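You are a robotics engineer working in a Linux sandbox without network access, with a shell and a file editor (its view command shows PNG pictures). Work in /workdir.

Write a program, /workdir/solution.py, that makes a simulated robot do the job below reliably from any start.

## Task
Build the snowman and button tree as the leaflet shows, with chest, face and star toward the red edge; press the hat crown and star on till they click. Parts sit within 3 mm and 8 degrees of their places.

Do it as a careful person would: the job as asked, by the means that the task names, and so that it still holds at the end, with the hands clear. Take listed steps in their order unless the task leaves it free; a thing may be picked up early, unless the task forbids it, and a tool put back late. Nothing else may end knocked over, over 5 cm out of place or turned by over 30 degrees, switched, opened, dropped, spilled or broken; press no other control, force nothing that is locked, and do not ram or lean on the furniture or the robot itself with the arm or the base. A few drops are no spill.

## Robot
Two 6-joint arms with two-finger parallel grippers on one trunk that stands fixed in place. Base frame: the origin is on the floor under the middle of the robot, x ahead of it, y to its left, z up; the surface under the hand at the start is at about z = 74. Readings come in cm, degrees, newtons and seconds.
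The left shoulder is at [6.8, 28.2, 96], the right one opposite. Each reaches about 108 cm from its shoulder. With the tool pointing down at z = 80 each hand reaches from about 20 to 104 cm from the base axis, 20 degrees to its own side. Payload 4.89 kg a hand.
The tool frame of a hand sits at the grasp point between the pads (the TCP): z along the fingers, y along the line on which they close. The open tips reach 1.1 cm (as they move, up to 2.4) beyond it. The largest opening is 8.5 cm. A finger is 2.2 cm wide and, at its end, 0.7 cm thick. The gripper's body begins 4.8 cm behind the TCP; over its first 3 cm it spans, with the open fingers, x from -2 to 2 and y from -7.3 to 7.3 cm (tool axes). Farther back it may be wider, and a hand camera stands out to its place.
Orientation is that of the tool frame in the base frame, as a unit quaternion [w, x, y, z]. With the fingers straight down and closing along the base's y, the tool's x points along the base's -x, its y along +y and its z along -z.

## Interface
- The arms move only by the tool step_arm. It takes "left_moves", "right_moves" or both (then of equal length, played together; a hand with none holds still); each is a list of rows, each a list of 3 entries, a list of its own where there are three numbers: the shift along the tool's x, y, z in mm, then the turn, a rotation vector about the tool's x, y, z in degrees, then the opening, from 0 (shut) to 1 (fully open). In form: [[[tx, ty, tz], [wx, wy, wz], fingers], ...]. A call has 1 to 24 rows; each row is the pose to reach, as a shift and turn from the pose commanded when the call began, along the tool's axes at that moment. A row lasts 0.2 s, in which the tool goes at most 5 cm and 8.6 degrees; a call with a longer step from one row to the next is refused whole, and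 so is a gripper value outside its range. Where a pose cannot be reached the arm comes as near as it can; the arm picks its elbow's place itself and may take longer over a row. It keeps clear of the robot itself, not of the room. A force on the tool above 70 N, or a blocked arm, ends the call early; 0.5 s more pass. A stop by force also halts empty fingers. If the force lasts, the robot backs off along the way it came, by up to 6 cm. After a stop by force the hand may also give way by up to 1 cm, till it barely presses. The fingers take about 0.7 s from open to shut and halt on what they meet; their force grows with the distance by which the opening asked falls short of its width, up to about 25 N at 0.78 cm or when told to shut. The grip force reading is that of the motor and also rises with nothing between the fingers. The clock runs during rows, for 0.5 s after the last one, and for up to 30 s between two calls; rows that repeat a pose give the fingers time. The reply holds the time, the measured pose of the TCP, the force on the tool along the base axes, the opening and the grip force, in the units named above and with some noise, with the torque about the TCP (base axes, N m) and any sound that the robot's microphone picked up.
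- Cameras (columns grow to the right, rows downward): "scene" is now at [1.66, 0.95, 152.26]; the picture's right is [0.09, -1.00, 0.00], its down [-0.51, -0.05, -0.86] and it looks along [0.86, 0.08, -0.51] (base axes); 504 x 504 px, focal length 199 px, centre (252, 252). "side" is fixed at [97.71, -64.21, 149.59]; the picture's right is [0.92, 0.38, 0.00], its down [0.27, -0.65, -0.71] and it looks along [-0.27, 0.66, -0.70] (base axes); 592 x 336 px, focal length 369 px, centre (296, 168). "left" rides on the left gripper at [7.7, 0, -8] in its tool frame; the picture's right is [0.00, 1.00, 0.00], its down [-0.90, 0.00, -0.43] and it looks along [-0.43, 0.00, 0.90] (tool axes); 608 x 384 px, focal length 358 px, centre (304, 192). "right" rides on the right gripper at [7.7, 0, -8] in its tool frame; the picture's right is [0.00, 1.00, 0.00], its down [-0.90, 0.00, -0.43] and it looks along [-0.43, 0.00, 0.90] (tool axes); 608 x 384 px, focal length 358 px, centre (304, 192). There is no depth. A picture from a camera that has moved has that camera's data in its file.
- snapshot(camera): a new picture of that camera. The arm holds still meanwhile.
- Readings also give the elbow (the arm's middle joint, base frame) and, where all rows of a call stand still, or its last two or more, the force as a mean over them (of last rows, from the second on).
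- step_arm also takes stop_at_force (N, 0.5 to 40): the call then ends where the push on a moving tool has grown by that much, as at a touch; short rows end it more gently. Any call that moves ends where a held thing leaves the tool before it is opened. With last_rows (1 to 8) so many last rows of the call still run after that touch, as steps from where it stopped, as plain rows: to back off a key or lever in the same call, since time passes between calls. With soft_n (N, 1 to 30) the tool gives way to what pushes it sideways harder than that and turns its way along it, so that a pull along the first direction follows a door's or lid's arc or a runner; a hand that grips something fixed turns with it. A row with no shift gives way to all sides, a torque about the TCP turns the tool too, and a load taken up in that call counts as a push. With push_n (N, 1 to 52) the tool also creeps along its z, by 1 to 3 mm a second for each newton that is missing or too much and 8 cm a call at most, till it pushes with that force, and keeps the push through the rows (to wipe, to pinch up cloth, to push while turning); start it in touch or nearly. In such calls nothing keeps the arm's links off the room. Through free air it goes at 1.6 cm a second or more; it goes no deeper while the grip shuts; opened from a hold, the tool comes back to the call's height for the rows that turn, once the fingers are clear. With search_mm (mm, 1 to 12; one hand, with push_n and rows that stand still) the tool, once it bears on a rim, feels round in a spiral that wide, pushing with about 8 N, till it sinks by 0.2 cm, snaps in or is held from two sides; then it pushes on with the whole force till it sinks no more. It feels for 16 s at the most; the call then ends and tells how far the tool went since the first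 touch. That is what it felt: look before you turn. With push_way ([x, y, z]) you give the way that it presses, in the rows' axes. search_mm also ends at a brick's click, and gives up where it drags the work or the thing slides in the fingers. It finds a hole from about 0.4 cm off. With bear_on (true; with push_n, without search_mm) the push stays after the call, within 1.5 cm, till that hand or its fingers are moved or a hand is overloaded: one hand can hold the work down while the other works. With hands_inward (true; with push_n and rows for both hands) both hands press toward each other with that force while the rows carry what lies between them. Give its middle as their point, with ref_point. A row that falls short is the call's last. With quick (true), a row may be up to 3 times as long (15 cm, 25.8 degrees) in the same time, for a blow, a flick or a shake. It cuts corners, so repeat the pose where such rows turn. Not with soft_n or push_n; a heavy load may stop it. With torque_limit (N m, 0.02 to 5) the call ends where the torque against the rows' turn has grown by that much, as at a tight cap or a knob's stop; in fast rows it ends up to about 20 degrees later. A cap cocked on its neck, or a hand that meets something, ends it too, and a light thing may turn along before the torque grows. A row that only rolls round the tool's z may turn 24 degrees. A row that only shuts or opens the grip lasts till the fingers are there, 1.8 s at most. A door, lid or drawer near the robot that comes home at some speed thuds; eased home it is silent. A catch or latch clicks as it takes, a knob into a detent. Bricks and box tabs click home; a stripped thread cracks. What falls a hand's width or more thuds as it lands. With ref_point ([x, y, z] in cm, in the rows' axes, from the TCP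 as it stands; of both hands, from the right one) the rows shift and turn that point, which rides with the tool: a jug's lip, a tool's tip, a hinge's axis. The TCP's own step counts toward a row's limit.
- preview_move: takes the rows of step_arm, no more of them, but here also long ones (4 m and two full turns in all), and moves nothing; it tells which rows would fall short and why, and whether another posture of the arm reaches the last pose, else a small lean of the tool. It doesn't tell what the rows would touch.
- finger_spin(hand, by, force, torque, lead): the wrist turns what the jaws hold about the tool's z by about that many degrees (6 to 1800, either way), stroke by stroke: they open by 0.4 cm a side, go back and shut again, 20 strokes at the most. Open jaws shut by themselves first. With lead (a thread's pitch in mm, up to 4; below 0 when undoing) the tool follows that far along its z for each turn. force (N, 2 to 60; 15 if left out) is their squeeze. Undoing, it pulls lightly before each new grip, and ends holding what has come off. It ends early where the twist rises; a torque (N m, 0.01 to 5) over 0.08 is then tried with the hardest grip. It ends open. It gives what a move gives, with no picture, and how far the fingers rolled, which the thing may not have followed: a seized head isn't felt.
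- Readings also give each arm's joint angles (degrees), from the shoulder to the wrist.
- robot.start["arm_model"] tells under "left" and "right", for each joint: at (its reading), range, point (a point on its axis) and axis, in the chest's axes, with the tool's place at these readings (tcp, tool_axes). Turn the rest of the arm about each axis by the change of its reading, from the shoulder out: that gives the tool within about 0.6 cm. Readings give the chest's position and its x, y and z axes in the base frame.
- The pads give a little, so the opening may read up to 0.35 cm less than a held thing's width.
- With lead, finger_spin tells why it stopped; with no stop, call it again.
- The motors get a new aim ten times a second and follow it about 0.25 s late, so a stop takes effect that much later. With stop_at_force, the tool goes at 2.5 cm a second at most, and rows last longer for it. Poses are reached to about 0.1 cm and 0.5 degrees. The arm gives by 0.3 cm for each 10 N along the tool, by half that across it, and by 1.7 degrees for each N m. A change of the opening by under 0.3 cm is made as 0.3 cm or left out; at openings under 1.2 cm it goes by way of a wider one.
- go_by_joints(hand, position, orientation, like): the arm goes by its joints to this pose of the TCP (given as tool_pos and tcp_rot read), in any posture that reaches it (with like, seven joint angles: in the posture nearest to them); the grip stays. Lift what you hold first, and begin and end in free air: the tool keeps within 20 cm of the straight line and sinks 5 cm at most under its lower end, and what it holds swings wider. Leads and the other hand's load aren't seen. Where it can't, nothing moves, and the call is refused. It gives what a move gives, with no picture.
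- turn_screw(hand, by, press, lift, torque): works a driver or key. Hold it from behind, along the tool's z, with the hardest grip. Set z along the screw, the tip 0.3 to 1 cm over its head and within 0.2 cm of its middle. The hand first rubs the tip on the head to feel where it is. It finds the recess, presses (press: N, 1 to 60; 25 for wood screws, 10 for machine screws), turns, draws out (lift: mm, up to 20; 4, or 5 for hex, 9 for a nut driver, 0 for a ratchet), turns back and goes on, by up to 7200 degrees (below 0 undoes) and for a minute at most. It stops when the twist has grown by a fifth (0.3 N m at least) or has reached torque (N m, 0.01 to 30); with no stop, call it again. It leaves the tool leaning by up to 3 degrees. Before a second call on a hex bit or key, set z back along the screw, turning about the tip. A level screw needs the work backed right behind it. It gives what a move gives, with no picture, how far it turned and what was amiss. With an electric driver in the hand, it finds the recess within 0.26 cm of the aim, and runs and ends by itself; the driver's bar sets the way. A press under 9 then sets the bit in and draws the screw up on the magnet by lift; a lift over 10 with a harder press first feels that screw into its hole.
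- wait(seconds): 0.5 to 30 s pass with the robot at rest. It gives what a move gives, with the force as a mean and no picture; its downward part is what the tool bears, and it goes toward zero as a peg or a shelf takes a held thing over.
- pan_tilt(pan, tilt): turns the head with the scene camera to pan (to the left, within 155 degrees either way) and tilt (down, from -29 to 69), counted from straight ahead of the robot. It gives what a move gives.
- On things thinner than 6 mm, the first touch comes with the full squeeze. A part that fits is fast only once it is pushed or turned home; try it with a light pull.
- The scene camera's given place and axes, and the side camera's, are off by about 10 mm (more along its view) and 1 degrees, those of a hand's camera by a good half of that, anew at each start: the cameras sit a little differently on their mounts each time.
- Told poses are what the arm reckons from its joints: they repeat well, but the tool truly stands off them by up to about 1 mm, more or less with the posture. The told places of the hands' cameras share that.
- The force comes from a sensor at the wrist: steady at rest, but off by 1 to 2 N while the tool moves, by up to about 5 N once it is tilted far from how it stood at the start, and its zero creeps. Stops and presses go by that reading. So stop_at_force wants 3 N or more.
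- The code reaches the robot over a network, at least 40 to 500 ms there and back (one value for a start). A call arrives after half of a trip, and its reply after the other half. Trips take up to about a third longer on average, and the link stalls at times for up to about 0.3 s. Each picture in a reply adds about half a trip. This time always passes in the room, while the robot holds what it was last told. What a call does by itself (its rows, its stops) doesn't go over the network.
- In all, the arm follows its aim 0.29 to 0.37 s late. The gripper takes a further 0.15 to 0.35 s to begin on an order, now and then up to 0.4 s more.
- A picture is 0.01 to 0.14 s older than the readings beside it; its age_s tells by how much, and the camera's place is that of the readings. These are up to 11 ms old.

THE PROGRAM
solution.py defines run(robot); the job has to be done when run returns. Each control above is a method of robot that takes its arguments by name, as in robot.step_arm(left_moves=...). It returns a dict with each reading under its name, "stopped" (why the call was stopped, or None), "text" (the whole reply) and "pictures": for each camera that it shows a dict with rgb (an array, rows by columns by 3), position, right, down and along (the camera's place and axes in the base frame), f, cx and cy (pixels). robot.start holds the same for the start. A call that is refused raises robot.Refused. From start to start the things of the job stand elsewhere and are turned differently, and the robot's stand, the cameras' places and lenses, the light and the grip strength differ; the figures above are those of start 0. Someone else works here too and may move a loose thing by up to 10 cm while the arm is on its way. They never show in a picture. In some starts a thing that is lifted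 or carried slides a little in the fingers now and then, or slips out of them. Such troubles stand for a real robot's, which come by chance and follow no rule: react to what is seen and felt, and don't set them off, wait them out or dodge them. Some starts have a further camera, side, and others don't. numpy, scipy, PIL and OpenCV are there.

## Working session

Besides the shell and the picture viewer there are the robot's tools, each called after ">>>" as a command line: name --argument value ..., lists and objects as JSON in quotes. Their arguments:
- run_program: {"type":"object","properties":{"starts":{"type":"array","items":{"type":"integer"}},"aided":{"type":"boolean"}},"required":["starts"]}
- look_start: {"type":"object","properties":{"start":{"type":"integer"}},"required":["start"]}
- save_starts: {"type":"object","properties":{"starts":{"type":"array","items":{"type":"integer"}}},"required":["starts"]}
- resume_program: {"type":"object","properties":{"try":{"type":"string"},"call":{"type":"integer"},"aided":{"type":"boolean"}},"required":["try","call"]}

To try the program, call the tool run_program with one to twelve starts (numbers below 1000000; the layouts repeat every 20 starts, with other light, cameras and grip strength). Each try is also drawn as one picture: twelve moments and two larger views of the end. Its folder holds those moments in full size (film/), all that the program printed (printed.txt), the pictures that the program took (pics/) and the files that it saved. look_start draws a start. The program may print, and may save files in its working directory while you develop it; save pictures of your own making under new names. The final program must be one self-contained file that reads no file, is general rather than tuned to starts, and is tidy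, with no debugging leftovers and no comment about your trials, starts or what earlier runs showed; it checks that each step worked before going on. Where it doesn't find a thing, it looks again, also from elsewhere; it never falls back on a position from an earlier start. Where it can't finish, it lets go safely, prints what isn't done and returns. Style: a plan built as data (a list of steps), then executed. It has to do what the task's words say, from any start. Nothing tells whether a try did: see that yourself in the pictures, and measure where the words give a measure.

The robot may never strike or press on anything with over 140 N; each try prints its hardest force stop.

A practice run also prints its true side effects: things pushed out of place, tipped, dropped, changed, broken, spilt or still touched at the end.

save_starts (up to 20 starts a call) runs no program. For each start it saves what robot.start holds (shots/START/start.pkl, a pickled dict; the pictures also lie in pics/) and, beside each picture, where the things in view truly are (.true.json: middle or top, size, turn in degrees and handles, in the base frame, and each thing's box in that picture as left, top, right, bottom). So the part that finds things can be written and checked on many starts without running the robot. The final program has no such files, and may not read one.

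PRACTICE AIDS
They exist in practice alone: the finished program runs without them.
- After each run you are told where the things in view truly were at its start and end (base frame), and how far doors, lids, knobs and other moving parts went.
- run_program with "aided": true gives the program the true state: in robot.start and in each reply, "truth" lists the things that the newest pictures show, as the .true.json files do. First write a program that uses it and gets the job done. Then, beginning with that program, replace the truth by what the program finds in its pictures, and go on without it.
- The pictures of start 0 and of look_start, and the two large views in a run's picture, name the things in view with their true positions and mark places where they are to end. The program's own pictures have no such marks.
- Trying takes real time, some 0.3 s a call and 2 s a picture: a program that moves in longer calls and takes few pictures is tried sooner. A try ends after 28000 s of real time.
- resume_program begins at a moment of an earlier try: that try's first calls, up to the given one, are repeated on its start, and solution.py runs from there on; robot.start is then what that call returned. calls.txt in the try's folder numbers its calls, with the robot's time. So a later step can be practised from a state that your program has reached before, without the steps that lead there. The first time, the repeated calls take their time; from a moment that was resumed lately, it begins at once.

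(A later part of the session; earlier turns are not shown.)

```bash
cd /workdir && cat src/g_job.py
```

```text
# ---------------------------------------------------------------- the job

Step = namedtuple("Step", "part post clicks", defaults=[False])
PLAN = [
    Step("trunk", "short rod"), Step("gift", "square peg"),
    Step("snowball", "long rod"), Step("chest", "long rod"),
    Step("scarf", "long rod"), Step("head", "long rod"),
    Step("hat brim", "long rod"), Step("hat band", "long rod"), Step("hat crown", "long rod", clicks=True),
    Step("widest green button", "short rod"), Step("widest teal button", "short rod"),
    Step("large green button", "short rod"), Step("large teal button", "short rod"),
    Step("medium green button", "short rod"), Step("medium teal button", "short rod"),
    Step("small green button", "short rod"), Step("small teal button", "short rod"),
    Step("star", "short rod", clicks=True),
]
TABLE_HEIGHT = 74.0
# How often the hands may set out for a part within one step.
PATIENCE = 24
# Where the hands look to get an overview: x, and y toward the hand's own side.
OVERVIEW = [(72, 12), (88, 24), (72, 32), (53, 27), (56, 0)]
FAR_END = (92, 26)
CLOSER_LOOKS = [(48, 12), (50, 38), (68, 40), (68, 14), (86, 8), (86, 38), (100, 20)]
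# Views of the board that show how a camera sits on its hand: heading toward the own side, lean, distance.
CALIBRATION_VIEWS = [(0, -12, 34), (70, 20, 29), (110, -5, 33), (150, 35, 29)]


class Impasse(Exception):
    """The job cannot go on."""


class Setback(Impasse):
    """Something went wrong that another try may put right."""


class Slip(Setback):
    """The held part has left the fingers."""


def seat_of(step):
    """Where a part belongs, in the board's frame."""
    below = [other for other in PLAN[:PLAN.index(step)] if other.post == step.post]
    post = POSTS[step.post]
    return shift(post.x, post.y, BOARD_TOP + sum(PARTS[other.part].height for other in below))


def may_fall(step):
    return 0.0 if step.clicks else 0.4 if step.post == "square peg" else 3.0


def heading_of(tool):
    """Where the hand's body leans to."""
    return yaw_of(tool @ turn(Z, 90)) - 90 + 180 * (tool[2, 0] < 0)


class Builder:
    def __init__(self, robot):
        self.robot = robot
        self.arms = [Arm(robot, "right"), Arm(robot, "left")]
        self.scene = Scene(TABLE_HEIGHT)
        self.held, self.grip = None, None
        self.spoilt, self.patience = [], 0

    # ------------------------------------------------------------ moving and looking

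    def load(self):
        """Points on the held part, in the tool frame."""
        if not self.held:
            return np.zeros((0, 3))
        return apply(inv(self.grip.tool), np.vstack([piece.points for piece in PARTS[self.held].shape]))

    def lost_grip(self, stopped):
        return bool(self.held) and (self.arm.gap < 0.6 * self.grip.width or "left the tool" in (stopped or ""))

    def check(self, stopped):
        """Raises a setback if the held part is gone or the move was stopped."""
        DEBUG and stopped and print('   stopped:', stopped[:90], self.arm.pose[:3, 3], self.arm.force, self.arm.gap)
        self.check_grip(stopped)
        if stopped:
            raise Setback(f"the {self.arm.side} arm {stopped.split(';')[0]}")

    def check_grip(self, stopped):
        """Raises a setback if the held part is gone. It is then first looked for right below the hand."""
        if self.lost_grip(stopped):
            name, self.held = self.held, None
            pose = self.arm.pose @ inv(self.grip.tool)
            self.scene.poses[name] = shift(z=self.scene.ground(pose[:3, 3]) - pose[2, 3]) @ pose
            self.scene.fallen |= {name} & set(FALLS)
            self.arm.open_to(self.grip.width + 1.2)
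            raise Slip(f"the {name} slipped out of the fingers")

    def use(self, arm):
        if arm is not self.arm:
            self.travel(parking(self.arm))
            self.arm = arm

    def path_to(self, goal, low=False):
        gap = self.grip.width if self.held else self.arm.opening
        return plan_path(self.scene, self.arm, goal, gap, self.load(), low)

    def travel(self, goal, low=False):
        path = self.path_to(goal, low)
        if path is None:
            raise Setback(f"the {self.arm.side} arm has no free way")
        self.go_along(path)

    def go_along(self, path):
        start, stopped = self.arm.aim, self.arm.follow(path)
        if stopped and not self.lost_grip(stopped):
            DEBUG and print('   blocked at', self.arm.pose[:3, 3], self.arm.joints(self.arm.pose).round())
            self.retrace([start] + path)
        self.arm.true_up()
        self.check(stopped)

    def retrace(self, path):
        """Backs off along a path on which the arm was stopped, and keeps it farther from the wall if that was near."""
        arm = self.arm
        arm.blocked_at.append(arm.pose)
        leftmost = arm.links(arm.joints(arm.pose))[1][1, 3] + LINK_RADIUS
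        if leftmost > self.scene.left_bound - 3:
            self.scene.left_bound = leftmost - 3
        reached = np.argmin([distance + angle / 2 for distance, angle in (apart(arm.pose, pose) for pose in path)])
        for pose in path[max(reached - 2, 0):reached][::-1]:
            arm.slide(pose)
        if len(arm.blocked_at) > 3:
            raise Impasse(f"the {arm.side} arm keeps being stopped")

    def rise(self, height):
        self.check(self.arm.slide(shift(z=height) @ self.arm.aim))

    def snap(self, tag=""):
        view = View(self.robot.snapshot(camera=self.arm.side)["pictures"][self.arm.side], self.arm)
        DEBUG and DEBUG.snap(tag, view, self)
        return view

    def look_at(self, target, distance, heading, lean, level=0.0, tag=""):
        """A list with one view of the target, empty if the hand can get none."""
        if not self.held:
            self.arm.opening = FULL_GAP
        tool = plan_view(self.scene, self.arm, np.array(target, float), distance, heading, lean, level, self.load())
        path = tool is not None and self.path_to(tool)
        if not path:
            return []
        self.go_along(path)
        return [self.snap(tag)]

    def look_over(self, spots, distance, heading, lean):
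        """Views of spots of the table on the side of the hand in use."""
        side, table = -self.arm.sign, self.scene.table
        level = 0 if "leaflet" in self.scene.poses else table + 30
        return [view for x, y in spots
                for view in self.look_at((x, y * side, table), distance, heading * side, lean, level, "survey")]

    # ------------------------------------------------------------ finding things

    def get_ready(self):
        """Finds the board, the trays and the leaflet, measures the cameras' mounts, then finds the parts."""
        scene, views = self.scene, []
        for self.arm in self.arms:
            self.rise(max(scene.table + 32 - self.arm.aim[2, 3], 0.5))
        for arm in self.arms:
            self.use(arm)
            overview = self.look_over(OVERVIEW, 42, 0, 15)
            arm.table_colour = table_colour([view.raw for view in overview])
            for view in overview:
                view.develop()
            views += overview + self.look_over([FAR_END], 50, 160, 35)
        for name in FURNISHINGS:
            scene.find_furnishing(name, views)
        for arm in self.arms[::-1]:
            if len(scene.poses) < len(FURNISHINGS):
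                self.use(arm)
                views += self.look_over(CLOSER_LOOKS[:5], 42, 90, 20)
                for name in [name for name in FURNISHINGS if name not in scene.poses]:
                    scene.find_furnishing(name, views)
        if "board" not in scene.poses:
            raise Setback("the board is nowhere to be seen")
        if "blue tray" in scene.poses:
            scene.left_bound = max(scene.poses["blue tray"][1, 3] + TRAY_TO_BOUND, LEFT_BOUND)
        boards = [self.calibrate(arm, views) for arm in sorted(self.arms, key=lambda arm: arm is not self.arm)]
        scene.table = np.mean([pose[2, 3] for pose in boards])
        scene.poses["board"] = boards[-1]
        for name, pose in scene.poses.items():
            pose[2, 3] = scene.table
            scene.track(name, views)
        scene.find_parts(list(PARTS), views)

    def calibrate(self, arm, earlier):
        """Fits the camera's mount to views of the board from several sides. Gives the board's pose."""
        self.use(arm)
        scene = self.scene
        for attempt in range(3):
            views = [view for view in earlier if view.arm is arm and attempt == 0]
            for heading, lean, distance in CALIBRATION_VIEWS:
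                views += self.look_at(apply(scene.poses["board"], (0, 0, 5)), distance,
                                      -arm.sign * (heading - 25 * attempt), lean, scene.table + 21, "board")
            found = fit(views, scene.shape("board"), scene.poses["board"], [2, 2, 0.1, 0, 0, 5],
                        reaches=(16, 12, 8, 6, 4, 3, 2, 2), mount_play=[0.7, 0.7, 1.2, 0.7, 0.7, 0.7])
            DEBUG and print('   mount', arm.side, six_of(arm.mount).round(2), round(found.support, 2), found.points, found.pose[:3, 3].round(2), yaw_of(found.pose).round(1))
            newest = fit(views[-1:], scene.shape("board"), found.pose, [0] * 6, reaches=(3,), slack=2)
            DEBUG and print('   newest', round(newest.support, 2), newest.points)
            if found.support > 0.82 and newest.support > 0.6:
                for view in earlier:
                    view.uncover()
                return found.pose
            arm.mount = np.eye(4)
            scene.find_furnishing("board", views[-1:])
        raise Setback(f"the {arm.side} camera does not agree with itself about the board")

    def search(self, name):
        """Looks for a part near where it was missed, then all over the table, and renews what else shows."""
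        scene = self.scene
        near = (scene.missed[name] or [self.arm.pose[:3, 3]])[-1]
        sides = sorted(self.arms, key=lambda arm: near[1] * arm.sign - 8 * (arm is self.arm))
        rounds = [(sides[0], [(near[0], -near[1] * sides[0].sign)], 38, 120, 25)]
        rounds += [(arm, OVERVIEW, 42, 0, 15) for arm in sides]
        rounds += [(arm, [spot], 32, 100, 20) for arm in sides for spot in CLOSER_LOOKS]
        for arm, *how in rounds:
            self.use(arm)
            views = self.look_over(*how)
            for other in FURNISHINGS:
                if views and other != "leaflet" and scene.track(other, views) is False:
                    scene.find_furnishing(other, views)
            if name in scene.find_parts([part for part in PARTS if part not in scene.built], views):
                return
        raise Impasse(f"the {name} is nowhere to be seen")

    def inspect(self, name, heading):
        """Measures a loose part from close by. Tells whether it lay where it was believed to be."""
        scene = self.scene
        centre, best, found = middle_of(name, scene.poses[name]), 0.55, None
        for turned, lean in ((0, 33), (60, 12)):
            for view in self.look_at(centre, 19, heading + turned, lean, tag="look " + name):
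                sure, pose = scene.sight(name, view, centre, 2.5, view.free)
                unmoved = scene.settle(name, [view], scene.poses[name])
                if sureness(unmoved) > sure + 0.1:
                    DEBUG and print('   unmoved', round(sure, 2))
                    sure, pose = sureness(unmoved), unmoved.pose
                DEBUG and print('   sight', name, round(sure, 2), pose[:3, 3].round(2), yaw_of(pose).round(1), tilt_of(pose).round(1), (middle_of(name, pose) - centre).round(2))
                if sure > best:
                    best, found = sure, scene.face_front(name, [view], pose)
            if best > 0.7:
                break
        if found is None:
            scene.forget(name)
            return False
        scene.poses[name] = found
        return norm(middle_of(name, found) - centre) < 1.2

    def examine(self, name, heading):
        """Looks at a fallen part from all round, to see how it lies."""
        pose = self.scene.poses[name]
        views = [view for turned in (0, 90, 180, 270)
                 for view in self.look_at(middle_of(name, pose), 20, heading + turned, -15, tag="round " + name)]
        if views:
            self.scene.poses[name] = self.scene.attitude(name, views, pose)

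    # ------------------------------------------------------------ taking and putting

    def goals(self, step):
        yaws = np.arange(0, 360, PARTS[step.part].period or 10)
        return self.scene.poses["board"] @ seat_of(step) @ turn(Z, yaws)

    def picks(self, name):
        picks = plan_picks(self.scene, self.arms, name, self.scene.poses[name], self.spoilt)
        return sorted((pick._replace(cost=pick.cost + 0.4 * (pick.arm is not self.arm)) for pick in picks),
                      key=lambda pick: pick.cost)

    def choose(self, name, goals, fall, aside_only):
        picks = self.picks(name)
        if toppled(name, self.scene.poses[name]):
            return plan_righting(self.scene, name, picks)
        direct = plan_transfer(self.scene, name, picks if aside_only else firm(picks), goals, fall)
        return direct or picks and plan_staging(self.scene, self.arms, name, picks, goals, fall)

    def fetch(self, name, goals, fall, aside_only=False):
        """Ends with the part in a grip that can bring it to one of the goals."""
        scene, dragged = self.scene, False
        while self.patience > 0:
            self.patience -= 1
            if name not in scene.poses:
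                self.search(name)
            way = self.choose(name, goals, fall, aside_only)
            if way:
                self.use(way.pick.arm)
            if not self.inspect(name, heading_of(way.pick.tool if way else self.arm.aim)):
                continue
            if name in scene.fallen:
                self.examine(name, heading_of(self.arm.aim))
            way = self.choose(name, goals, fall, aside_only)
            if (not way or way.pick.cramped) and not dragged and self.drag(name):
                dragged = True
            elif not way:
                if aside_only:
                    raise Setback(f"the {name} cannot be moved aside")
                self.make_room(name)
            elif way.pick.arm is not self.arm:
                self.use(way.pick.arm)
            else:
                self.take(name, way.pick)
                if way.stages is None:
                    return
                self.put_down(way.stages)
        raise Impasse(f"the {name} could not be taken")

    def drag(self, name):
        """Drags a flat part away from what keeps the fingers from it. Tells whether there was a way."""
        arm, scene = self.arm, self.scene
        plan = plan_drag(scene, arm, name)
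        if plan is None:
            return False
        tool, way = plan
        DEBUG and print('   drag', name, way, heading_of(tool))
        arm.opening = 0
        self.travel(shift(z=2) @ tool)
< truncated lines 316-319 >
...t_force=8)
            scene.poses[name] = shift(*(arm.aim - start)[:2, 3]) @ scene.poses[name]
        self.rise(4)
        return True

    def make_room(self, name):
        """Moves aside a loose part that keeps the fingers from this one."""
        scene, rated = self.scene, []
        for other in [other for other in PARTS if other in scene.poses and other != name]:
            distance = norm(scene.poses[other][:2, 3] - scene.poses[name][:2, 3])
            if distance < 9 and self.picks(other):
                pose = scene.poses.pop(other)
                rated.append((distance + 10 * (not self.picks(name)), other))
                scene.poses[other] = pose
        if not rated:
            raise Setback(f"no grip reaches the {name}")
        _, other = min(rated)
        DEBUG and print('   make room', rated)
        self.fetch(other, aside(scene, other, scene.poses[other]), 0.3, aside_only=True)
        self.put_down(aside(scene, other, self.arm.pose @ inv(self.grip.tool)))

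    def take(self, name, pick):
        arm, scene = self.arm, self.scene
        DEBUG and print('   take', name, arm.side, 'cost', round(pick.cost, 1), 'heading', heading_of(pick.tool).round(), 'lean', np.degrees(np.arcsin(pick.tool[2, 0])).round(), pick.grip.width, pick.opening)
        arm.opening = pick.opening
        self.spoilt.append(pick.tool)
        self.travel(shift(z=PARTS[name].height + 1.2) @ pick.tool)
        seen = scene.settle(name, [self.snap("pregrip " + name)], scene.poses[name])
        DEBUG and print('   pregrip', round(seen.support, 2), seen.points, (seen.pose - scene.poses[name])[:3, 3])
        if seen.points > 8 and (seen.support < 0.48 or norm((seen.pose - scene.poses[name])[:2, 3]) > 0.4):
            self.rise(4)
            raise Setback(f"the {name} is no longer under the fingers")
        touched = arm.slide(pick.tool, 0.5, stop_at_force=6)
        if apart(arm.pose, pick.tool)[0] > 0.35:
            DEBUG and print('   off', touched, (arm.pose - pick.tool)[:3, 3])
            self.rise(6)
            raise Setback(f"the fingers did not get down to the {name}")
        DEBUG and print('   at', bool(touched), (arm.pose - pick.tool)[:3, 3])
        if touched:
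            self.rise(0.2)
        arm.open_to(0)
        if abs(arm.gap - pick.grip.width) > 0.3:
            width = arm.gap
            arm.open_to(pick.opening)
            self.rise(6)
            raise Setback(f"the fingers shut to {width:.1f} cm instead of on the {name}")
        in_hand = inv(arm.pose) @ scene.poses.pop(name)
        in_hand[1, 3] -= apply(in_hand, apply(pick.grip.tool, (0, 0, 0)))[1]
        self.held, self.grip = name, pick.grip._replace(tool=inv(in_hand))
        DEBUG and print('   gap', arm.gap, arm.force)

    def let_go(self, name):
        """Opens the fingers and lifts them clear of the part."""
        self.held = None
        self.check(self.arm.open_to(self.grip.width + 1.2))
        self.rise(PARTS[name].height + 1.5)

    def put_down(self, stages):
        """Sets the held part down in one of these resting poses."""
        scene, arm = self.scene, self.arm
        place = plan_place(scene, scene.terrain(0), arm, arm.aim, self.grip, stages, 1.0)
        if place is None:
            raise Setback(f"there is no place to put the {self.held} down")
        DEBUG and print('   put down', place.part[:3, 3].round(1), yaw_of(place.part).round(), tilt_of(place.part).round(), place.short)
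        self.travel(shift(z=3) @ place.tool, low=True)
        self.check_grip(arm.slide(shift(z=0.03) @ place.tool, 0.4, stop_at_force=4))
        scene.poses[self.held] = place.part
        self.let_go(self.held)

    def measure_grip(self, view):
        """Finds how the held part sits in the fingers."""
        name = self.held
        believed = view.tool @ inv(self.grip.tool)
        frame = shift(*middle_of(name, believed)) @ turn(Z, heading_of(view.tool))
        shape, twist = PARTS[name].shape + PARTS[name].details, 4 * (PARTS[name].period == 360)
        found = fit([view], shape, believed, [0.3, 0.2, 0, 0, 0, twist], frame, (10, 6, 4, 4), 2.5)
        slid = fit([view], shape, believed, [0.8, 0.1, 0, 0, 0, twist], frame, (26, 16, 10, 6, 4, 4), 2.5)
        DEBUG and print('   in hand', name, *[(round(f.support, 2), f.points, six_of(inv(frame) @ f.pose @ inv(believed) @ frame).round(2)) for f in (found, slid)])
        if slid.support > found.support + 0.08:
            found = slid
        if found.support > 0.55:
            self.grip = self.grip._replace(tool=inv(found.pose) @ view.tool)
        self.cover_load(view)

    def cover_load(self, view):
        """Marks the pixels that the held part takes up."""
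        covered = np.zeros(view.free.shape, np.uint8)
        for piece in PARTS[self.held].shape:
            fill(covered, view.project(apply(view.tool @ inv(self.grip.tool), piece.points)), 1)
        view.free &= cv2.dilate(covered, np.ones((11, 11), np.uint8)) == 0

    def plan_down(self, step):
        scene, arm = self.scene, self.arm
        place = plan_place(scene, scene.terrain(0), arm, arm.aim, self.grip, self.goals(step), may_fall(step))
        if place is None:
            raise Setback(f"the {step.part} cannot be placed in this grip")
        return place

    def aim_at(self, step):
        """Measures the held part and its post in one picture, and plans the way down."""
        scene, arm, post = self.scene, self.arm, POSTS[step.post]
        level = scene.table + TRAVEL_LEVEL
        for _ in range(3):
            tool = self.plan_down(step).tool
            backward = turn(Z, heading_of(tool))[:3, 0]
            hovers = [raised(shift(*distance * backward) @ tool, level) for distance in (5, 4, 0)]
            self.travel(next((hover for hover in hovers if np.isfinite(arm.strain(hover))), hovers[-1]))
            view = self.snap("hover " + step.part)
            self.measure_grip(view)
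            before = scene.poses["board"]
            if not scene.track("board", [view]):
                self.find_board(heading_of(tool))
            if apart(before, scene.poses["board"])[0] < 1:
                break
        else:
            raise Setback("the board does not stay where it was seen")
        if step.post == "square peg":
            self.travel(shift(z=post.top) @ self.plan_down(step).tool)
            view = self.snap("low " + step.part)
            self.measure_grip(view)
            scene.track("board", [view])
        else:
            tip = scene.poses["board"] @ shift(*post)
            found = fit([view], ROD_TIP, tip, [0.1, 0.1, 0, 0, 0, 0], reaches=(3, 2, 2))
            DEBUG and print('   tip', round(found.support, 2), found.points, turn(Z, -heading_of(tool))[:2, :2] @ (found.pose - tip)[:2, 3])
            if found.support > 0.7 and found.points >= 6:
                scene.poses["board"] = found.pose @ inv(shift(*post))
        return self.plan_down(step)

    def find_board(self, heading):
        """Finds the board again from wider views."""
        scene, views, former = self.scene, [], self.scene.poses["board"]
        for attempt in range(4):
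            for view in self.look_at(apply(former, (0, 0, 4)), 36 + 4 * attempt, heading + 70 * attempt, 20,
                                     scene.table + TRAVEL_LEVEL, "reboard"):
                if self.held:
                    self.measure_grip(view)
                views.append(view)
                if not scene.track("board", views):
                    scene.find_furnishing("board", views)
                if scene.track("board", views):
                    return
                scene.poses["board"] = former
        raise Setback("the board is not where it was")

    def lower(self, tool, depth, near):
        """Lowers the held part over its post toward this tool pose, giving way where it catches.

        Gives the pose as corrected by that, and how far above it the hand ended.
        """
        arm = self.arm
        above = shift(z=depth + 1.2) @ tool
        self.travel(above)
        self.check(arm.rest_at(above))
        calm = arm.force
        DEBUG and (lag := ((arm.aim - arm.pose) @ inv(self.grip.tool))[:2, 3]) is None
        for force in (7, 7, 10, 10, 13):
            stopped = arm.slide(shift(z=0.05) @ tool, 0.5, stop_at_force=force)
            self.check_grip(stopped)
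            left = arm.pose[2, 3] - tool[2, 3]
            DEBUG and print('   down', bool(stopped), 'left', round(left, 2), 'of', round(depth, 2), turn(Z, -heading_of(tool))[:3, :3] @ (arm.force - calm), 'lag', turn(Z, -heading_of(tool))[:2, :2] @ lag)
            if not stopped or left < near or arm.clicked:
                break
            arm.rest_at(shift(z=left - 0.2) @ tool)
            push = (arm.force - calm)[:2]
            DEBUG and print('   feel', turn(Z, -heading_of(tool))[:3, :3] @ (arm.force - calm))
            tool = shift(*(0.07 * push / max(norm(push), 1))) @ tool
            arm.slide(shift(z=left + 0.5) @ tool)
        return tool, left

    def board_gone(self):
        """Whether the board has been moved away from under the held part."""
        view = self.snap("bottom " + self.held)
        self.cover_load(view)
        found = self.scene.refit("board", [view])
        return found.points > 20 and found.support < 0.7

    def fit_on(self, step, wary):
        """Puts the held part on its post and lets go. A part that slips there may still drop into place."""
        arm, scene = self.arm, self.scene
        place = self.aim_at(step)
        depth = scene.table + POSTS[step.post].top - place.part[2, 3] - place.short
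        DEBUG and print('   place', step.part, 'heading', heading_of(place.tool).round(), 'lean', np.degrees(np.arcsin(place.tool[2, 0])).round(), 'short', round(place.short, 2), 'cost', round(place.cost, 1))
        try:
            self.bring_home(step, place.tool, depth, wary)
        except Slip:
            if step.clicks and not arm.clicked:
                raise
            print(f"The {step.part} slipped out of the fingers over its post.")
            del scene.poses[step.part]
        scene.built[step.part] = inv(scene.poses["board"]) @ place.part
        self.let_go(step.part)

    def bring_home(self, step, tool, depth, wary):
        """Moves the held part down its post, and presses it on if it clicks. If wary, looks whether it met the post."""
        arm, near = self.arm, 0.55 if step.clicks else 0.35
        arm.clicked = False
        tool, left = self.lower(tool, depth, near)
        caught = left > max(near, depth - 2)
        if not arm.clicked and (caught or wary and (left > 1 or self.board_gone())):
            DEBUG and self.snap("stuck " + step.part)
            self.check(arm.slide(shift(z=depth + 1.2) @ tool))
            raise Setback(f"the {step.part} did not go down its post")
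        if step.clicks:
            self.press(step, shift(z=max(left - 0.2, 0)) @ tool)

    def press(self, step, tool):
        """Presses the held part down, harder each time, until it clicks."""
        arm = self.arm
        for force in (12, 20, 28, 38):
            if arm.clicked:
                break
            stopped = arm.slide(shift(z=-force / 30 - 0.1) @ tool, 0.15, stop_at_force=force)
            DEBUG and print('   press', force, bool(stopped), round(arm.pose[2, 3] - tool[2, 3], 2), arm.force)
            self.check_grip(stopped)
        if not arm.clicked:
            self.check(arm.slide(shift(z=3) @ tool, 0.5, stop_at_force=5))
            raise Setback(f"the {step.part} did not click")
        arm.slide(shift(z=0.05) @ tool)

    def verify(self, step):
        """Looks whether the part sits in its place; if not, it counts as loose again."""
        scene, name, part = self.scene, step.part, PARTS[step.part]
        heading, misplaced = heading_of(self.arm.aim), None
        for turned, lean in ((0, -5), (70, 5), (-70, 20)):
            for view in self.look_at(middle_of(name, scene.pose(name)), 25, heading + turned, lean, scene.table + 21,
                                     "after " + name):
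                if scene.track("board", [view]) is False:
                    self.find_board(heading)
                seat = scene.pose(name)
                for yaw in range(0, max(part.period, 1), 20):
                    found = fit([view], part.shape, seat @ turn(Z, yaw), [0.08, 0.08, 0.5, 0, 0, 8 * bool(part.period)],
                                None, (8, 5, 3, 2), 1.6)
                    *_, high, _, _, twist = six_of(inv(seat) @ found.pose)
                    DEBUG and (yaw == 0 or found.support > 0.7) and print('   verify', name, round(found.support, 2), found.points, six_of(inv(seat) @ found.pose).round(2))
                    if found.support > 0.5 and abs(high) < 0.6 and abs(wrap(twist, part.period or 360)) < 5:
                        return
                    if found.support > (misplaced.support if misplaced else 0.7):
                        misplaced = found
        if step.clicks:
            print(f"The {name} clicked, but the pictures do not confirm how it sits.")
            return
        scene.poses[name] = misplaced.pose if misplaced else scene.pose(name)
        del scene.built[name]
        raise Setback(f"the {name} does not sit as it should")

    def set_aside(self):
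        """Frees the hand, if it holds a part."""
        if self.held:
            self.put_down(aside(self.scene, self.held, self.arm.pose @ inv(self.grip.tool)))

    def build(self, step):
        self.spoilt, self.patience, refused = [], PATIENCE, 0
        for _ in range(10):
            try:
                if self.held and (self.held != step.part or refused >= 2):
                    self.set_aside()
                if step.part not in self.scene.built:
                    if not self.held:
                        refused = 0
                        self.fetch(step.part, self.goals(step), may_fall(step))
                    self.fit_on(step, wary=refused == 0)
                self.verify(step)
                return
            except Setback as setback:
                refused += 1
                print(f"{step.part}: {setback}; trying again")
        raise Setback(f"the {step.part} is not in its place")

    def finish(self):
        """Lets go of anything held and takes the hand away."""
        for action in (self.set_aside, lambda: self.travel(parking(self.arm))):
            try:
                action()
            except Impasse as impasse:
                print("While clearing up:", impasse)


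def run(robot):
    builder = Builder(robot)
    try:
        builder.get_ready()
        for step in PLAN:
            DEBUG and print(step.part, DEBUG.t)
            builder.build(step)
        print("The snowman and the tree are built.")
    except Impasse as impasse:
        missing = [step.part for step in PLAN if step.part not in builder.scene.built]
        print(f"Stopped because {impasse}. Not in place: {', '.join(missing)}.")
    builder.finish()
```

>>> run_program --starts '[1300,1301,1302,1303,1304,1305,1306,1307]'

```text
start 1300: the program ran to its end; ended at 919 s after 380 calls; force stops 0; side effects: none; picture: runs/036_start1300/film.png
truly, at the start (base frame, cm): snow board middle [82.3, -0.4, 82.6], turned -176.0 degrees; large snowball middle [74.5, 29.8, 76.7], turned -90.0 degrees; snowman chest middle [83.7, 29.8, 76.3], turned -90.0 degrees; scarf ring middle [65.3, 38.3, 75.0], turned -90.0 degrees; snowman head middle [64.6, 21.3, 76.0], turned -90.0 degrees; hat brim middle [74.5, 21.3, 74.9], turned -90.0 degrees; hat band middle [85.3, 37.7, 74.9], turned -47.0 degrees; tree trunk middle [74.5, -15.7, 75.6], turned -90.0 degrees; widest green tree button middle [74.5, -24.2, 75.0], turned -90.0 degrees; widest teal tree button middle [65.3, -15.7, 75.0], turned -90.0 degrees; large green tree button middle [84.2, -28.1, 75.0], turned -119.0 degrees; large teal tree button middle [65.3, -32.7, 75.0], turned -90.0 degrees; medium green tree button middle [90.9, -18.1, 74.5], turned -116.0 degrees; medium teal tree button middle [74.5, -32.7, 75.0], turned -90.0 degrees; small green tree button middle [65.3, -24.2, 75.0], turned -90.0 degrees; small teal tree button middle [85.9, 18.5, 75.0], turned 20.0 degrees
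truly, at the end (base frame, cm): snow board middle [82.3, -0.4, 82.6], turned -176.0 degrees; large snowball middle [65.5, -1.9, 76.2], turned -106.0 degrees; snowman chest middle [82.0, 25.1, 76.3], turned -25.0 degrees; scarf ring middle [65.3, 38.3, 75.0], turned -90.0 degrees; snowman head middle [70.9, 32.3, 76.0], turned -59.0 degrees; hat brim middle [74.1, 21.1, 74.9], turned -91.0 degrees; hat band middle [85.3, 37.7, 74.9], turned -47.0 degrees; tree trunk middle [80.5, -16.8, 75.6], turned 58.0 degrees; widest green tree button middle [74.5, -24.2, 75.0], turned -90.0 degrees; widest teal tree button middle [65.3, -15.7, 75.0], turned -90.0 degrees; large green tree button middle [84.2, -28.1, 75.0], turned -119.0 degrees; large teal tree button middle [65.3, -32.7, 75.0], turned -90.0 degrees; medium green tree button middle [90.9, -18.1, 74.5], turned -116.0 degrees; medium teal tree button middle [74.5, -32.7, 75.0], turned -90.0 degrees; small green tree button middle [65.3, -24.2, 75.0], turned -90.0 degrees; small teal tree button middle [85.9, 18.5, 75.0], turned 20.0 degrees
LOST hat crown the hat crown is no longer under the fingers (t 131.7 call 51)
OK gift 8 (t 523.4 call 210)
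OK snowball 1 (t 600.9 call 244)
OK head 1 (t 684.8 call 280)
OK chest 2 (t 787.5 call 322)
OK trunk 3 (t 913.6 call 379)

start 1301: the program ran to its end; ended at 1074 s after 410 calls; force stops 0; side effects: none; picture: runs/036_start1301/film.png
truly, at the start (base frame, cm): snow board middle [58.7, -1.4, 82.6], turned -84.0 degrees; large snowball middle [54.3, 24.9, 76.7], turned -88.0 degrees; snowman chest middle [63.5, 25.2, 76.3], turned -88.0 degrees; scarf ring middle [44.8, 33.1, 75.0], turned -88.0 degrees; snowman head middle [44.8, 16.1, 76.0], turned -88.0 degrees; hat brim middle [54.6, 16.4, 74.9], turned -88.0 degrees; hat band middle [63.2, 33.7, 74.9], turned -88.0 degrees; tree trunk middle [54.5, -20.7, 75.6], turned -90.0 degrees; widest green tree button middle [54.5, -29.2, 75.0], turned -90.0 degrees; widest teal tree button middle [45.3, -20.7, 75.0], turned -90.0 degrees; large green tree button middle [71.4, -18.2, 74.5], turned 125.0 degrees; large teal tree button middle [45.3, -37.7, 75.0], turned -90.0 degrees; medium green tree button middle [83.7, -24.6, 74.5], turned 6.0 degrees; medium teal tree button middle [54.5, -37.7, 75.0], turned -90.0 degrees; small green tree button middle [45.3, -29.2, 75.0], turned -90.0 degrees; small teal tree button middle [63.8, 16.7, 75.0], turned -88.0 degrees
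truly, at the end (base frame, cm): snow board middle [58.7, -1.4, 82.6], turned -84.0 degrees; large snowball middle [55.8, 24.7, 76.7], turned -89.0 degrees; snowman chest middle [45.4, 5.2, 75.8], turned -149.0 degrees; scarf ring middle [44.8, 33.1, 75.0], turned -88.0 degrees; snowman head middle [46.2, 17.2, 76.0], turned -90.0 degrees; hat brim middle [54.6, 16.4, 74.9], turned -88.0 degrees; hat band middle [63.2, 33.7, 74.9], turned -88.0 degrees; tree trunk middle [55.9, -21.5, 75.6], turned -25.0 degrees; widest green tree button middle [54.5, -29.2, 75.0], turned -90.0 degrees; widest teal tree button middle [45.3, -20.7, 75.0], turned -90.0 degrees; large green tree button middle [71.4, -18.2, 74.5], turned 125.0 degrees; large teal tree button middle [45.3, -37.7, 75.0], turned -90.0 degrees; medium green tree button middle [83.7, -24.6, 74.5], turned 6.0 degrees; medium teal tree button middle [54.5, -37.7, 75.0], turned -90.0 degrees; small green tree button middle [45.3, -29.2, 75.0], turned -90.0 degrees; tiny present middle [63.4, -32.2, 75.7], turned 120.0 degrees
OK head 3 (t 294.5 call 109)
OK snowball 2 (t 390.2 call 148)
OK trunk 6 (t 673.6 call 263)
OK chest 2 (t 784.5 call 304)
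OK gift 5 (t 1070.2 call 409)

start 1302: the program ran to its end; ended at 901 s after 330 calls; force stops 0; side effects: none; picture: runs/036_start1302/film.png
truly, at the start (base frame, cm): snow board middle [75.8, -3.5, 82.6], turned -97.0 degrees; large snowball middle [69.9, 23.7, 76.7], turned -91.0 degrees; snowman chest middle [79.1, 23.5, 76.3], turned -91.0 degrees; scarf ring middle [60.9, 32.3, 75.0], turned -91.0 degrees; snowman head middle [60.0, 15.3, 76.0], turned -91.0 degrees; hat brim middle [69.8, 15.2, 74.9], turned -91.0 degrees; hat band middle [79.3, 32.0, 74.9], turned -91.0 degrees; tree trunk middle [68.8, -21.7, 75.6], turned -88.0 degrees; widest green tree button middle [69.0, -30.2, 75.0], turned -88.0 degrees; widest teal tree button middle [59.6, -22.0, 75.0], turned -88.0 degrees; large green tree button middle [86.6, -39.5, 74.5], turned -97.0 degrees; large teal tree button middle [60.1, -39.0, 75.0], turned -88.0 degrees; medium green tree button middle [89.7, -14.3, 74.5], turned -40.0 degrees; medium teal tree button middle [69.3, -38.7, 75.0], turned -88.0 degrees; small green tree button middle [59.9, -30.5, 75.0], turned -88.0 degrees; small teal tree button middle [82.7, 15.8, 75.0], turned 121.0 degrees
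truly, at the end (base frame, cm): snow board middle [75.8, -3.5, 82.6], turned -97.0 degrees; large snowball middle [67.5, 22.3, 76.7], turned -41.0 degrees; snowman chest middle [79.1, 23.5, 76.3], turned -91.0 degrees; scarf ring middle [60.9, 32.3, 75.0], turned -91.0 degrees; snowman head middle [60.7, 16.2, 76.0], turned -91.0 degrees; hat brim middle [69.8, 15.2, 74.9], turned -91.0 degrees; hat band middle [79.3, 32.0, 74.9], turned -91.0 degrees; tree trunk middle [75.0, -22.8, 75.6], turned -89.0 degrees; widest green tree button middle [69.0, -30.2, 75.0], turned -88.0 degrees; widest teal tree button middle [59.6, -22.0, 75.0], turned -88.0 degrees; large green tree button middle [86.6, -39.5, 74.5], turned -97.0 degrees; large teal tree button middle [60.1, -39.0, 75.0], turned -88.0 degrees; medium green tree button middle [89.7, -14.3, 74.5], turned -40.0 degrees; medium teal tree button middle [69.3, -38.7, 75.0], turned -88.0 degrees; small green tree button middle [59.9, -30.5, 75.0], turned -88.0 degrees; small teal tree button middle [82.7, 15.8, 75.0], turned 121.0 degrees
OK trunk 2 (t 218.8 call 82)
OK snowball 2 (t 336.2 call 124)
OK hat crown 3 (t 498.9 call 184)
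OK gift 6 (t 799.1 call 292)
OK head 2 (t 894.0 call 329)

start 1303: the program ran to its end; ended at 921 s after 370 calls; force stops 0; side effects: none; picture: runs/036_start1303/film.png
truly, at the start (base frame, cm): snow board middle [73.9, 2.5, 82.6], turned 133.0 degrees; large snowball middle [74.2, 31.0, 76.7], turned -90.0 degrees; snowman chest middle [83.4, 31.0, 76.3], turned -90.0 degrees; scarf ring middle [65.0, 39.5, 75.0], turned -90.0 degrees; snowman head middle [64.3, 22.5, 76.0], turned -90.0 degrees; hat brim middle [74.1, 22.5, 74.9], turned -90.0 degrees; hat band middle [83.4, 39.5, 74.9], turned -90.0 degrees; tree trunk middle [73.2, -18.8, 75.6], turned -98.0 degrees; widest green tree button middle [72.0, -27.2, 75.0], turned -98.0 degrees; widest teal tree button middle [64.0, -17.6, 75.0], turned -98.0 degrees; large green tree button middle [102.7, -22.3, 74.5], turned -46.0 degrees; large teal tree button middle [61.8, -34.4, 75.0], turned -98.0 degrees; medium green tree button middle [94.7, -9.1, 74.5], turned 176.0 degrees; medium teal tree button middle [70.9, -35.7, 75.0], turned -98.0 degrees; small green tree button middle [62.9, -26.0, 75.0], turned -98.0 degrees; small teal tree button middle [88.8, 14.8, 74.5], turned 113.0 degrees
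truly, at the end (base frame, cm): snow board middle [73.9, 2.5, 82.6], turned 133.0 degrees; large snowball middle [71.9, 32.5, 76.7], turned -120.0 degrees; snowman chest middle [83.4, 31.0, 76.3], turned -90.0 degrees; scarf ring middle [65.0, 39.6, 75.0], turned -90.0 degrees; snowman head middle [65.4, 23.4, 76.0], turned -61.0 degrees; hat brim middle [74.1, 22.5, 74.9], turned -90.0 degrees; hat band middle [83.4, 39.5, 74.9], turned -90.0 degrees; tree trunk middle [73.2, -18.8, 75.6], turned -98.0 degrees; widest green tree button middle [72.0, -27.2, 75.0], turned -98.0 degrees; widest teal tree button middle [64.0, -17.6, 75.0], turned -98.0 degrees; large green tree button middle [102.7, -22.3, 74.5], turned -46.0 degrees; large teal tree button middle [61.8, -34.4, 75.0], turned -98.0 degrees; medium green tree button middle [94.7, -9.1, 74.5], turned 176.0 degrees; medium teal tree button middle [70.9, -35.7, 75.0], turned -98.0 degrees; small green tree button middle [62.9, -26.0, 75.0], turned -98.0 degrees; small teal tree button middle [88.8, 14.8, 74.5], turned 113.0 degrees
OK head 1 (t 197.1 call 80)
OK snowball 2 (t 276.6 call 116)
OK hat crown 4 (t 462.3 call 191)
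LOST gift the gift could not be taken (t 915.6 call 369)

start 1304: the program ran to its end; ended at 880 s after 345 calls; force stops 0; side effects: none; picture: runs/036_start1304/film.png
truly, at the start (base frame, cm): snow board middle [59.4, -4.8, 82.6], turned -169.0 degrees; large snowball middle [54.8, 23.4, 76.7], turned -86.0 degrees; snowman chest middle [63.9, 24.1, 76.3], turned -86.0 degrees; scarf ring middle [45.0, 31.3, 75.0], turned -86.0 degrees; snowman head middle [45.5, 14.2, 76.0], turned -86.0 degrees; hat brim middle [55.4, 15.0, 74.9], turned -86.0 degrees; hat band middle [63.1, 31.3, 74.9], turned 24.0 degrees; tree trunk middle [53.9, -21.8, 75.6], turned -98.0 degrees; widest green tree button middle [52.6, -30.2, 75.0], turned -98.0 degrees; widest teal tree button middle [44.8, -20.5, 75.0], turned -98.0 degrees; large green tree button middle [63.5, -31.8, 75.0], turned -11.0 degrees; large teal tree button middle [42.3, -37.3, 75.0], turned -98.0 degrees; medium green tree button middle [82.4, -20.6, 74.5], turned 69.0 degrees; medium teal tree button middle [51.4, -38.6, 75.0], turned -98.0 degrees; small green tree button middle [43.5, -28.9, 75.0], turned -98.0 degrees; small teal tree button middle [65.7, 14.2, 75.0], turned -49.0 degrees
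truly, at the end (base frame, cm): snow board middle [59.4, -4.8, 82.6], turned -169.0 degrees; large snowball middle [54.8, 23.4, 76.7], turned -86.0 degrees; snowman chest middle [43.7, -6.3, 75.8], turned -119.0 degrees; scarf ring middle [45.0, 31.3, 75.0], turned -86.0 degrees; snowman head middle [45.5, 14.3, 76.0], turned -86.0 degrees; hat brim middle [55.4, 15.0, 74.9], turned -86.0 degrees; hat band middle [63.5, 31.2, 74.9], turned 24.0 degrees; tree trunk middle [55.6, -22.9, 75.6], turned 22.0 degrees; widest green tree button middle [52.6, -30.2, 75.0], turned -98.0 degrees; widest teal tree button middle [44.8, -20.5, 75.0], turned -98.0 degrees; large green tree button middle [63.5, -31.8, 75.0], turned -11.0 degrees; large teal tree button middle [42.3, -37.3, 75.0], turned -98.0 degrees; medium green tree button middle [82.4, -20.6, 74.5], turned 69.0 degrees; medium teal tree button middle [51.4, -38.6, 75.0], turned -98.0 degrees; small green tree button middle [43.5, -28.9, 75.0], turned -98.0 degrees; small teal tree button middle [65.8, 13.9, 75.0], turned -49.0 degrees
OK chest 3 (t 284.9 call 108)
OK trunk 3 (t 417.5 call 164)
OK gift 9 (t 875.2 call 344)

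start 1305: the program ran to its end; ended at 1045 s after 414 calls; force stops 0; side effects: none; picture: runs/036_start1305/film.png
truly, at the start (base frame, cm): snow board middle [62.4, 3.4, 82.6], turned -51.0 degrees; large snowball middle [64.3, 32.0, 76.7], turned -93.0 degrees; snowman chest middle [74.4, 31.1, 76.3], turned -56.0 degrees; scarf ring middle [55.5, 40.9, 75.0], turned -93.0 degrees; snowman head middle [54.0, 24.0, 76.0], turned -93.0 degrees; hat brim middle [63.9, 23.5, 74.9], turned -93.0 degrees; hat band middle [73.9, 40.0, 74.9], turned -93.0 degrees; tree trunk middle [64.5, -15.7, 75.6], turned -90.0 degrees; widest green tree button middle [64.5, -24.2, 75.0], turned -90.0 degrees; widest teal tree button middle [55.3, -15.7, 75.0], turned -90.0 degrees; large green tree button middle [74.6, -23.1, 75.0], turned 173.0 degrees; large teal tree button middle [55.3, -32.7, 75.0], turned -90.0 degrees; medium green tree button middle [85.3, -22.1, 74.5], turned 144.0 degrees; medium teal tree button middle [64.5, -32.7, 75.0], turned -90.0 degrees; small green tree button middle [55.3, -24.2, 75.0], turned -90.0 degrees; small teal tree button middle [73.1, 23.1, 75.0], turned -93.0 degrees
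truly, at the end (base frame, cm): snow board middle [62.4, 3.4, 82.6], turned -51.0 degrees; large snowball middle [62.2, 32.6, 76.7], turned 118.0 degrees; snowman chest middle [72.8, 31.2, 76.3], turned 30.0 degrees; scarf ring middle [55.5, 40.9, 75.0], turned -93.0 degrees; snowman head middle [73.5, 11.9, 75.5], turned 120.0 degrees; hat brim middle [64.6, 24.0, 74.9], turned -93.0 degrees; hat band middle [74.2, 40.0, 74.9], turned -92.0 degrees; tree trunk middle [69.9, -16.9, 75.6], turned -110.0 degrees; widest green tree button middle [64.5, -24.2, 75.0], turned -90.0 degrees; widest teal tree button middle [55.3, -15.7, 75.0], turned -90.0 degrees; large green tree button middle [74.6, -23.1, 75.0], turned 173.0 degrees; large teal tree button middle [55.3, -32.7, 75.0], turned -90.0 degrees; medium green tree button middle [85.3, -22.1, 74.5], turned 144.0 degrees; medium teal tree button middle [64.5, -32.7, 75.0], turned -90.0 degrees; small green tree button middle [55.3, -24.2, 75.0], turned -90.0 degrees; small teal tree button middle [73.1, 23.1, 75.0], turned -93.0 degrees
OK trunk 2 (t 197.4 call 85)
OK chest 2 (t 326.5 call 133)
OK snowball 3 (t 469.8 call 192)
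OK head 5 (t 751.7 call 298)
OK gift 6 (t 1040.9 call 413)

start 1306: the program ran to its end; ended at 907 s after 372 calls; force stops 0; side effects: none; picture: runs/036_start1306/film.png
truly, at the start (base frame, cm): snow board middle [59.5, 3.4, 82.6], turned 63.0 degrees; large snowball middle [59.5, 29.8, 76.7], turned -90.0 degrees; snowman chest middle [68.7, 29.8, 76.3], turned -90.0 degrees; scarf ring middle [50.3, 38.3, 75.0], turned -90.0 degrees; snowman head middle [49.7, 21.3, 76.0], turned -90.0 degrees; hat brim middle [59.5, 21.3, 74.9], turned -90.0 degrees; hat band middle [69.8, 39.6, 74.9], turned 40.0 degrees; tree trunk middle [59.2, -16.3, 75.6], turned -92.0 degrees; widest green tree button middle [59.0, -24.8, 75.0], turned -92.0 degrees; widest teal tree button middle [50.0, -16.0, 75.0], turned -92.0 degrees; large green tree button middle [76.2, -16.7, 74.5], turned -81.0 degrees; large teal tree button middle [49.5, -33.0, 75.0], turned -92.0 degrees; medium green tree button middle [68.1, -25.1, 75.0], turned -92.0 degrees; medium teal tree button middle [58.7, -33.3, 75.0], turned -92.0 degrees; small green tree button middle [49.8, -24.5, 75.0], turned -92.0 degrees; small teal tree button middle [72.4, 19.4, 75.0], turned -161.0 degrees
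truly, at the end (base frame, cm): snow board middle [59.5, 3.4, 82.6], turned 63.0 degrees; large snowball middle [60.6, 26.9, 76.7], turned -91.0 degrees; snowman chest middle [67.8, 29.1, 76.3], turned -90.0 degrees; scarf ring middle [50.3, 38.3, 75.0], turned -90.0 degrees; snowman head middle [50.7, 22.8, 76.0], turned -61.0 degrees; hat brim middle [59.5, 21.3, 74.9], turned -90.0 degrees; hat band middle [69.8, 39.6, 74.9], turned 40.0 degrees; tree trunk middle [64.9, -17.4, 75.6], turned 31.0 degrees; widest green tree button middle [59.0, -24.8, 75.0], turned -92.0 degrees; widest teal tree button middle [50.0, -16.0, 75.0], turned -92.0 degrees; large green tree button middle [76.2, -16.7, 74.5], turned -81.0 degrees; large teal tree button middle [49.5, -33.0, 75.0], turned -92.0 degrees; medium green tree button middle [68.1, -25.1, 75.0], turned -92.0 degrees; medium teal tree button middle [58.7, -33.3, 75.0], turned -92.0 degrees; small green tree button middle [49.8, -24.5, 75.0], turned -92.0 degrees; small teal tree button middle [72.4, 19.4, 75.0], turned -161.0 degrees
OK chest 2 (t 215.2 call 86)
OK head 1 (t 286.2 call 120)
OK trunk 2 (t 376.8 call 162)
LOST snowball the snowball slipped out of the fingers (t 462.0 call 195)
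OK hat crown 9 (t 901.3 call 371)

start 1307: the program ran to its end; ended at 1115 s after 449 calls; force stops 0; side effects: none; picture: runs/036_start1307/film.png
truly, at the start (base frame, cm): snow board middle [66.6, 2.1, 82.6], turned -91.0 degrees; large snowball middle [59.4, 30.3, 76.7], turned -96.0 degrees; snowman chest middle [68.5, 29.3, 76.3], turned -96.0 degrees; scarf ring middle [51.1, 39.8, 75.0], turned -96.0 degrees; snowman head middle [48.7, 22.9, 76.0], turned -96.0 degrees; hat brim middle [58.5, 21.9, 74.9], turned -96.0 degrees; hat band middle [71.2, 37.0, 74.9], turned 172.0 degrees; tree trunk middle [59.5, -15.7, 75.6], turned -90.0 degrees; widest green tree button middle [59.5, -24.2, 75.0], turned -90.0 degrees; widest teal tree button middle [50.3, -15.7, 75.0], turned -90.0 degrees; large green tree button middle [84.8, -13.7, 74.5], turned -34.0 degrees; large teal tree button middle [50.3, -32.7, 75.0], turned -90.0 degrees; medium green tree button middle [68.1, -26.7, 75.0], turned 92.0 degrees; medium teal tree button middle [59.5, -32.7, 75.0], turned -90.0 degrees; small green tree button middle [50.3, -24.2, 75.0], turned -90.0 degrees; small teal tree button middle [68.3, 19.1, 75.0], turned 25.0 degrees
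truly, at the end (base frame, cm): snow board middle [66.6, 2.1, 82.6], turned -91.0 degrees; large snowball middle [50.4, 10.4, 76.2], turned -109.0 degrees; snowman chest middle [68.4, 29.0, 76.3], turned -96.0 degrees; scarf ring middle [51.0, 39.4, 75.0], turned -96.0 degrees; snowman head middle [49.6, 23.5, 76.0], turned -89.0 degrees; hat brim middle [58.4, 21.5, 74.9], turned -96.0 degrees; hat band middle [71.0, 36.7, 74.9], turned 172.0 degrees; tree trunk middle [50.4, 1.5, 75.1], turned -123.0 degrees; widest green tree button middle [59.5, -24.2, 75.0], turned -90.0 degrees; widest teal tree button middle [50.3, -15.7, 75.0], turned -90.0 degrees; large green tree button middle [84.8, -13.7, 74.5], turned -34.0 degrees; large teal tree button middle [50.3, -32.7, 75.0], turned -90.0 degrees; medium green tree button middle [68.1, -26.7, 75.0], turned 92.0 degrees; medium teal tree button middle [59.5, -32.7, 75.0], turned -90.0 degrees; small green tree button middle [50.3, -24.2, 75.0], turned -90.0 degrees; small teal tree button middle [68.2, 18.8, 75.0], turned 25.0 degrees
OK trunk 3 (t 256.1 call 106)
OK snowball 2 (t 340.3 call 144)
OK head 2 (t 423.9 call 181)
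OK gift 5 (t 657.6 call 272)
LOST hat crown the hat crown could not be taken (t 1111.6 call 448)
```

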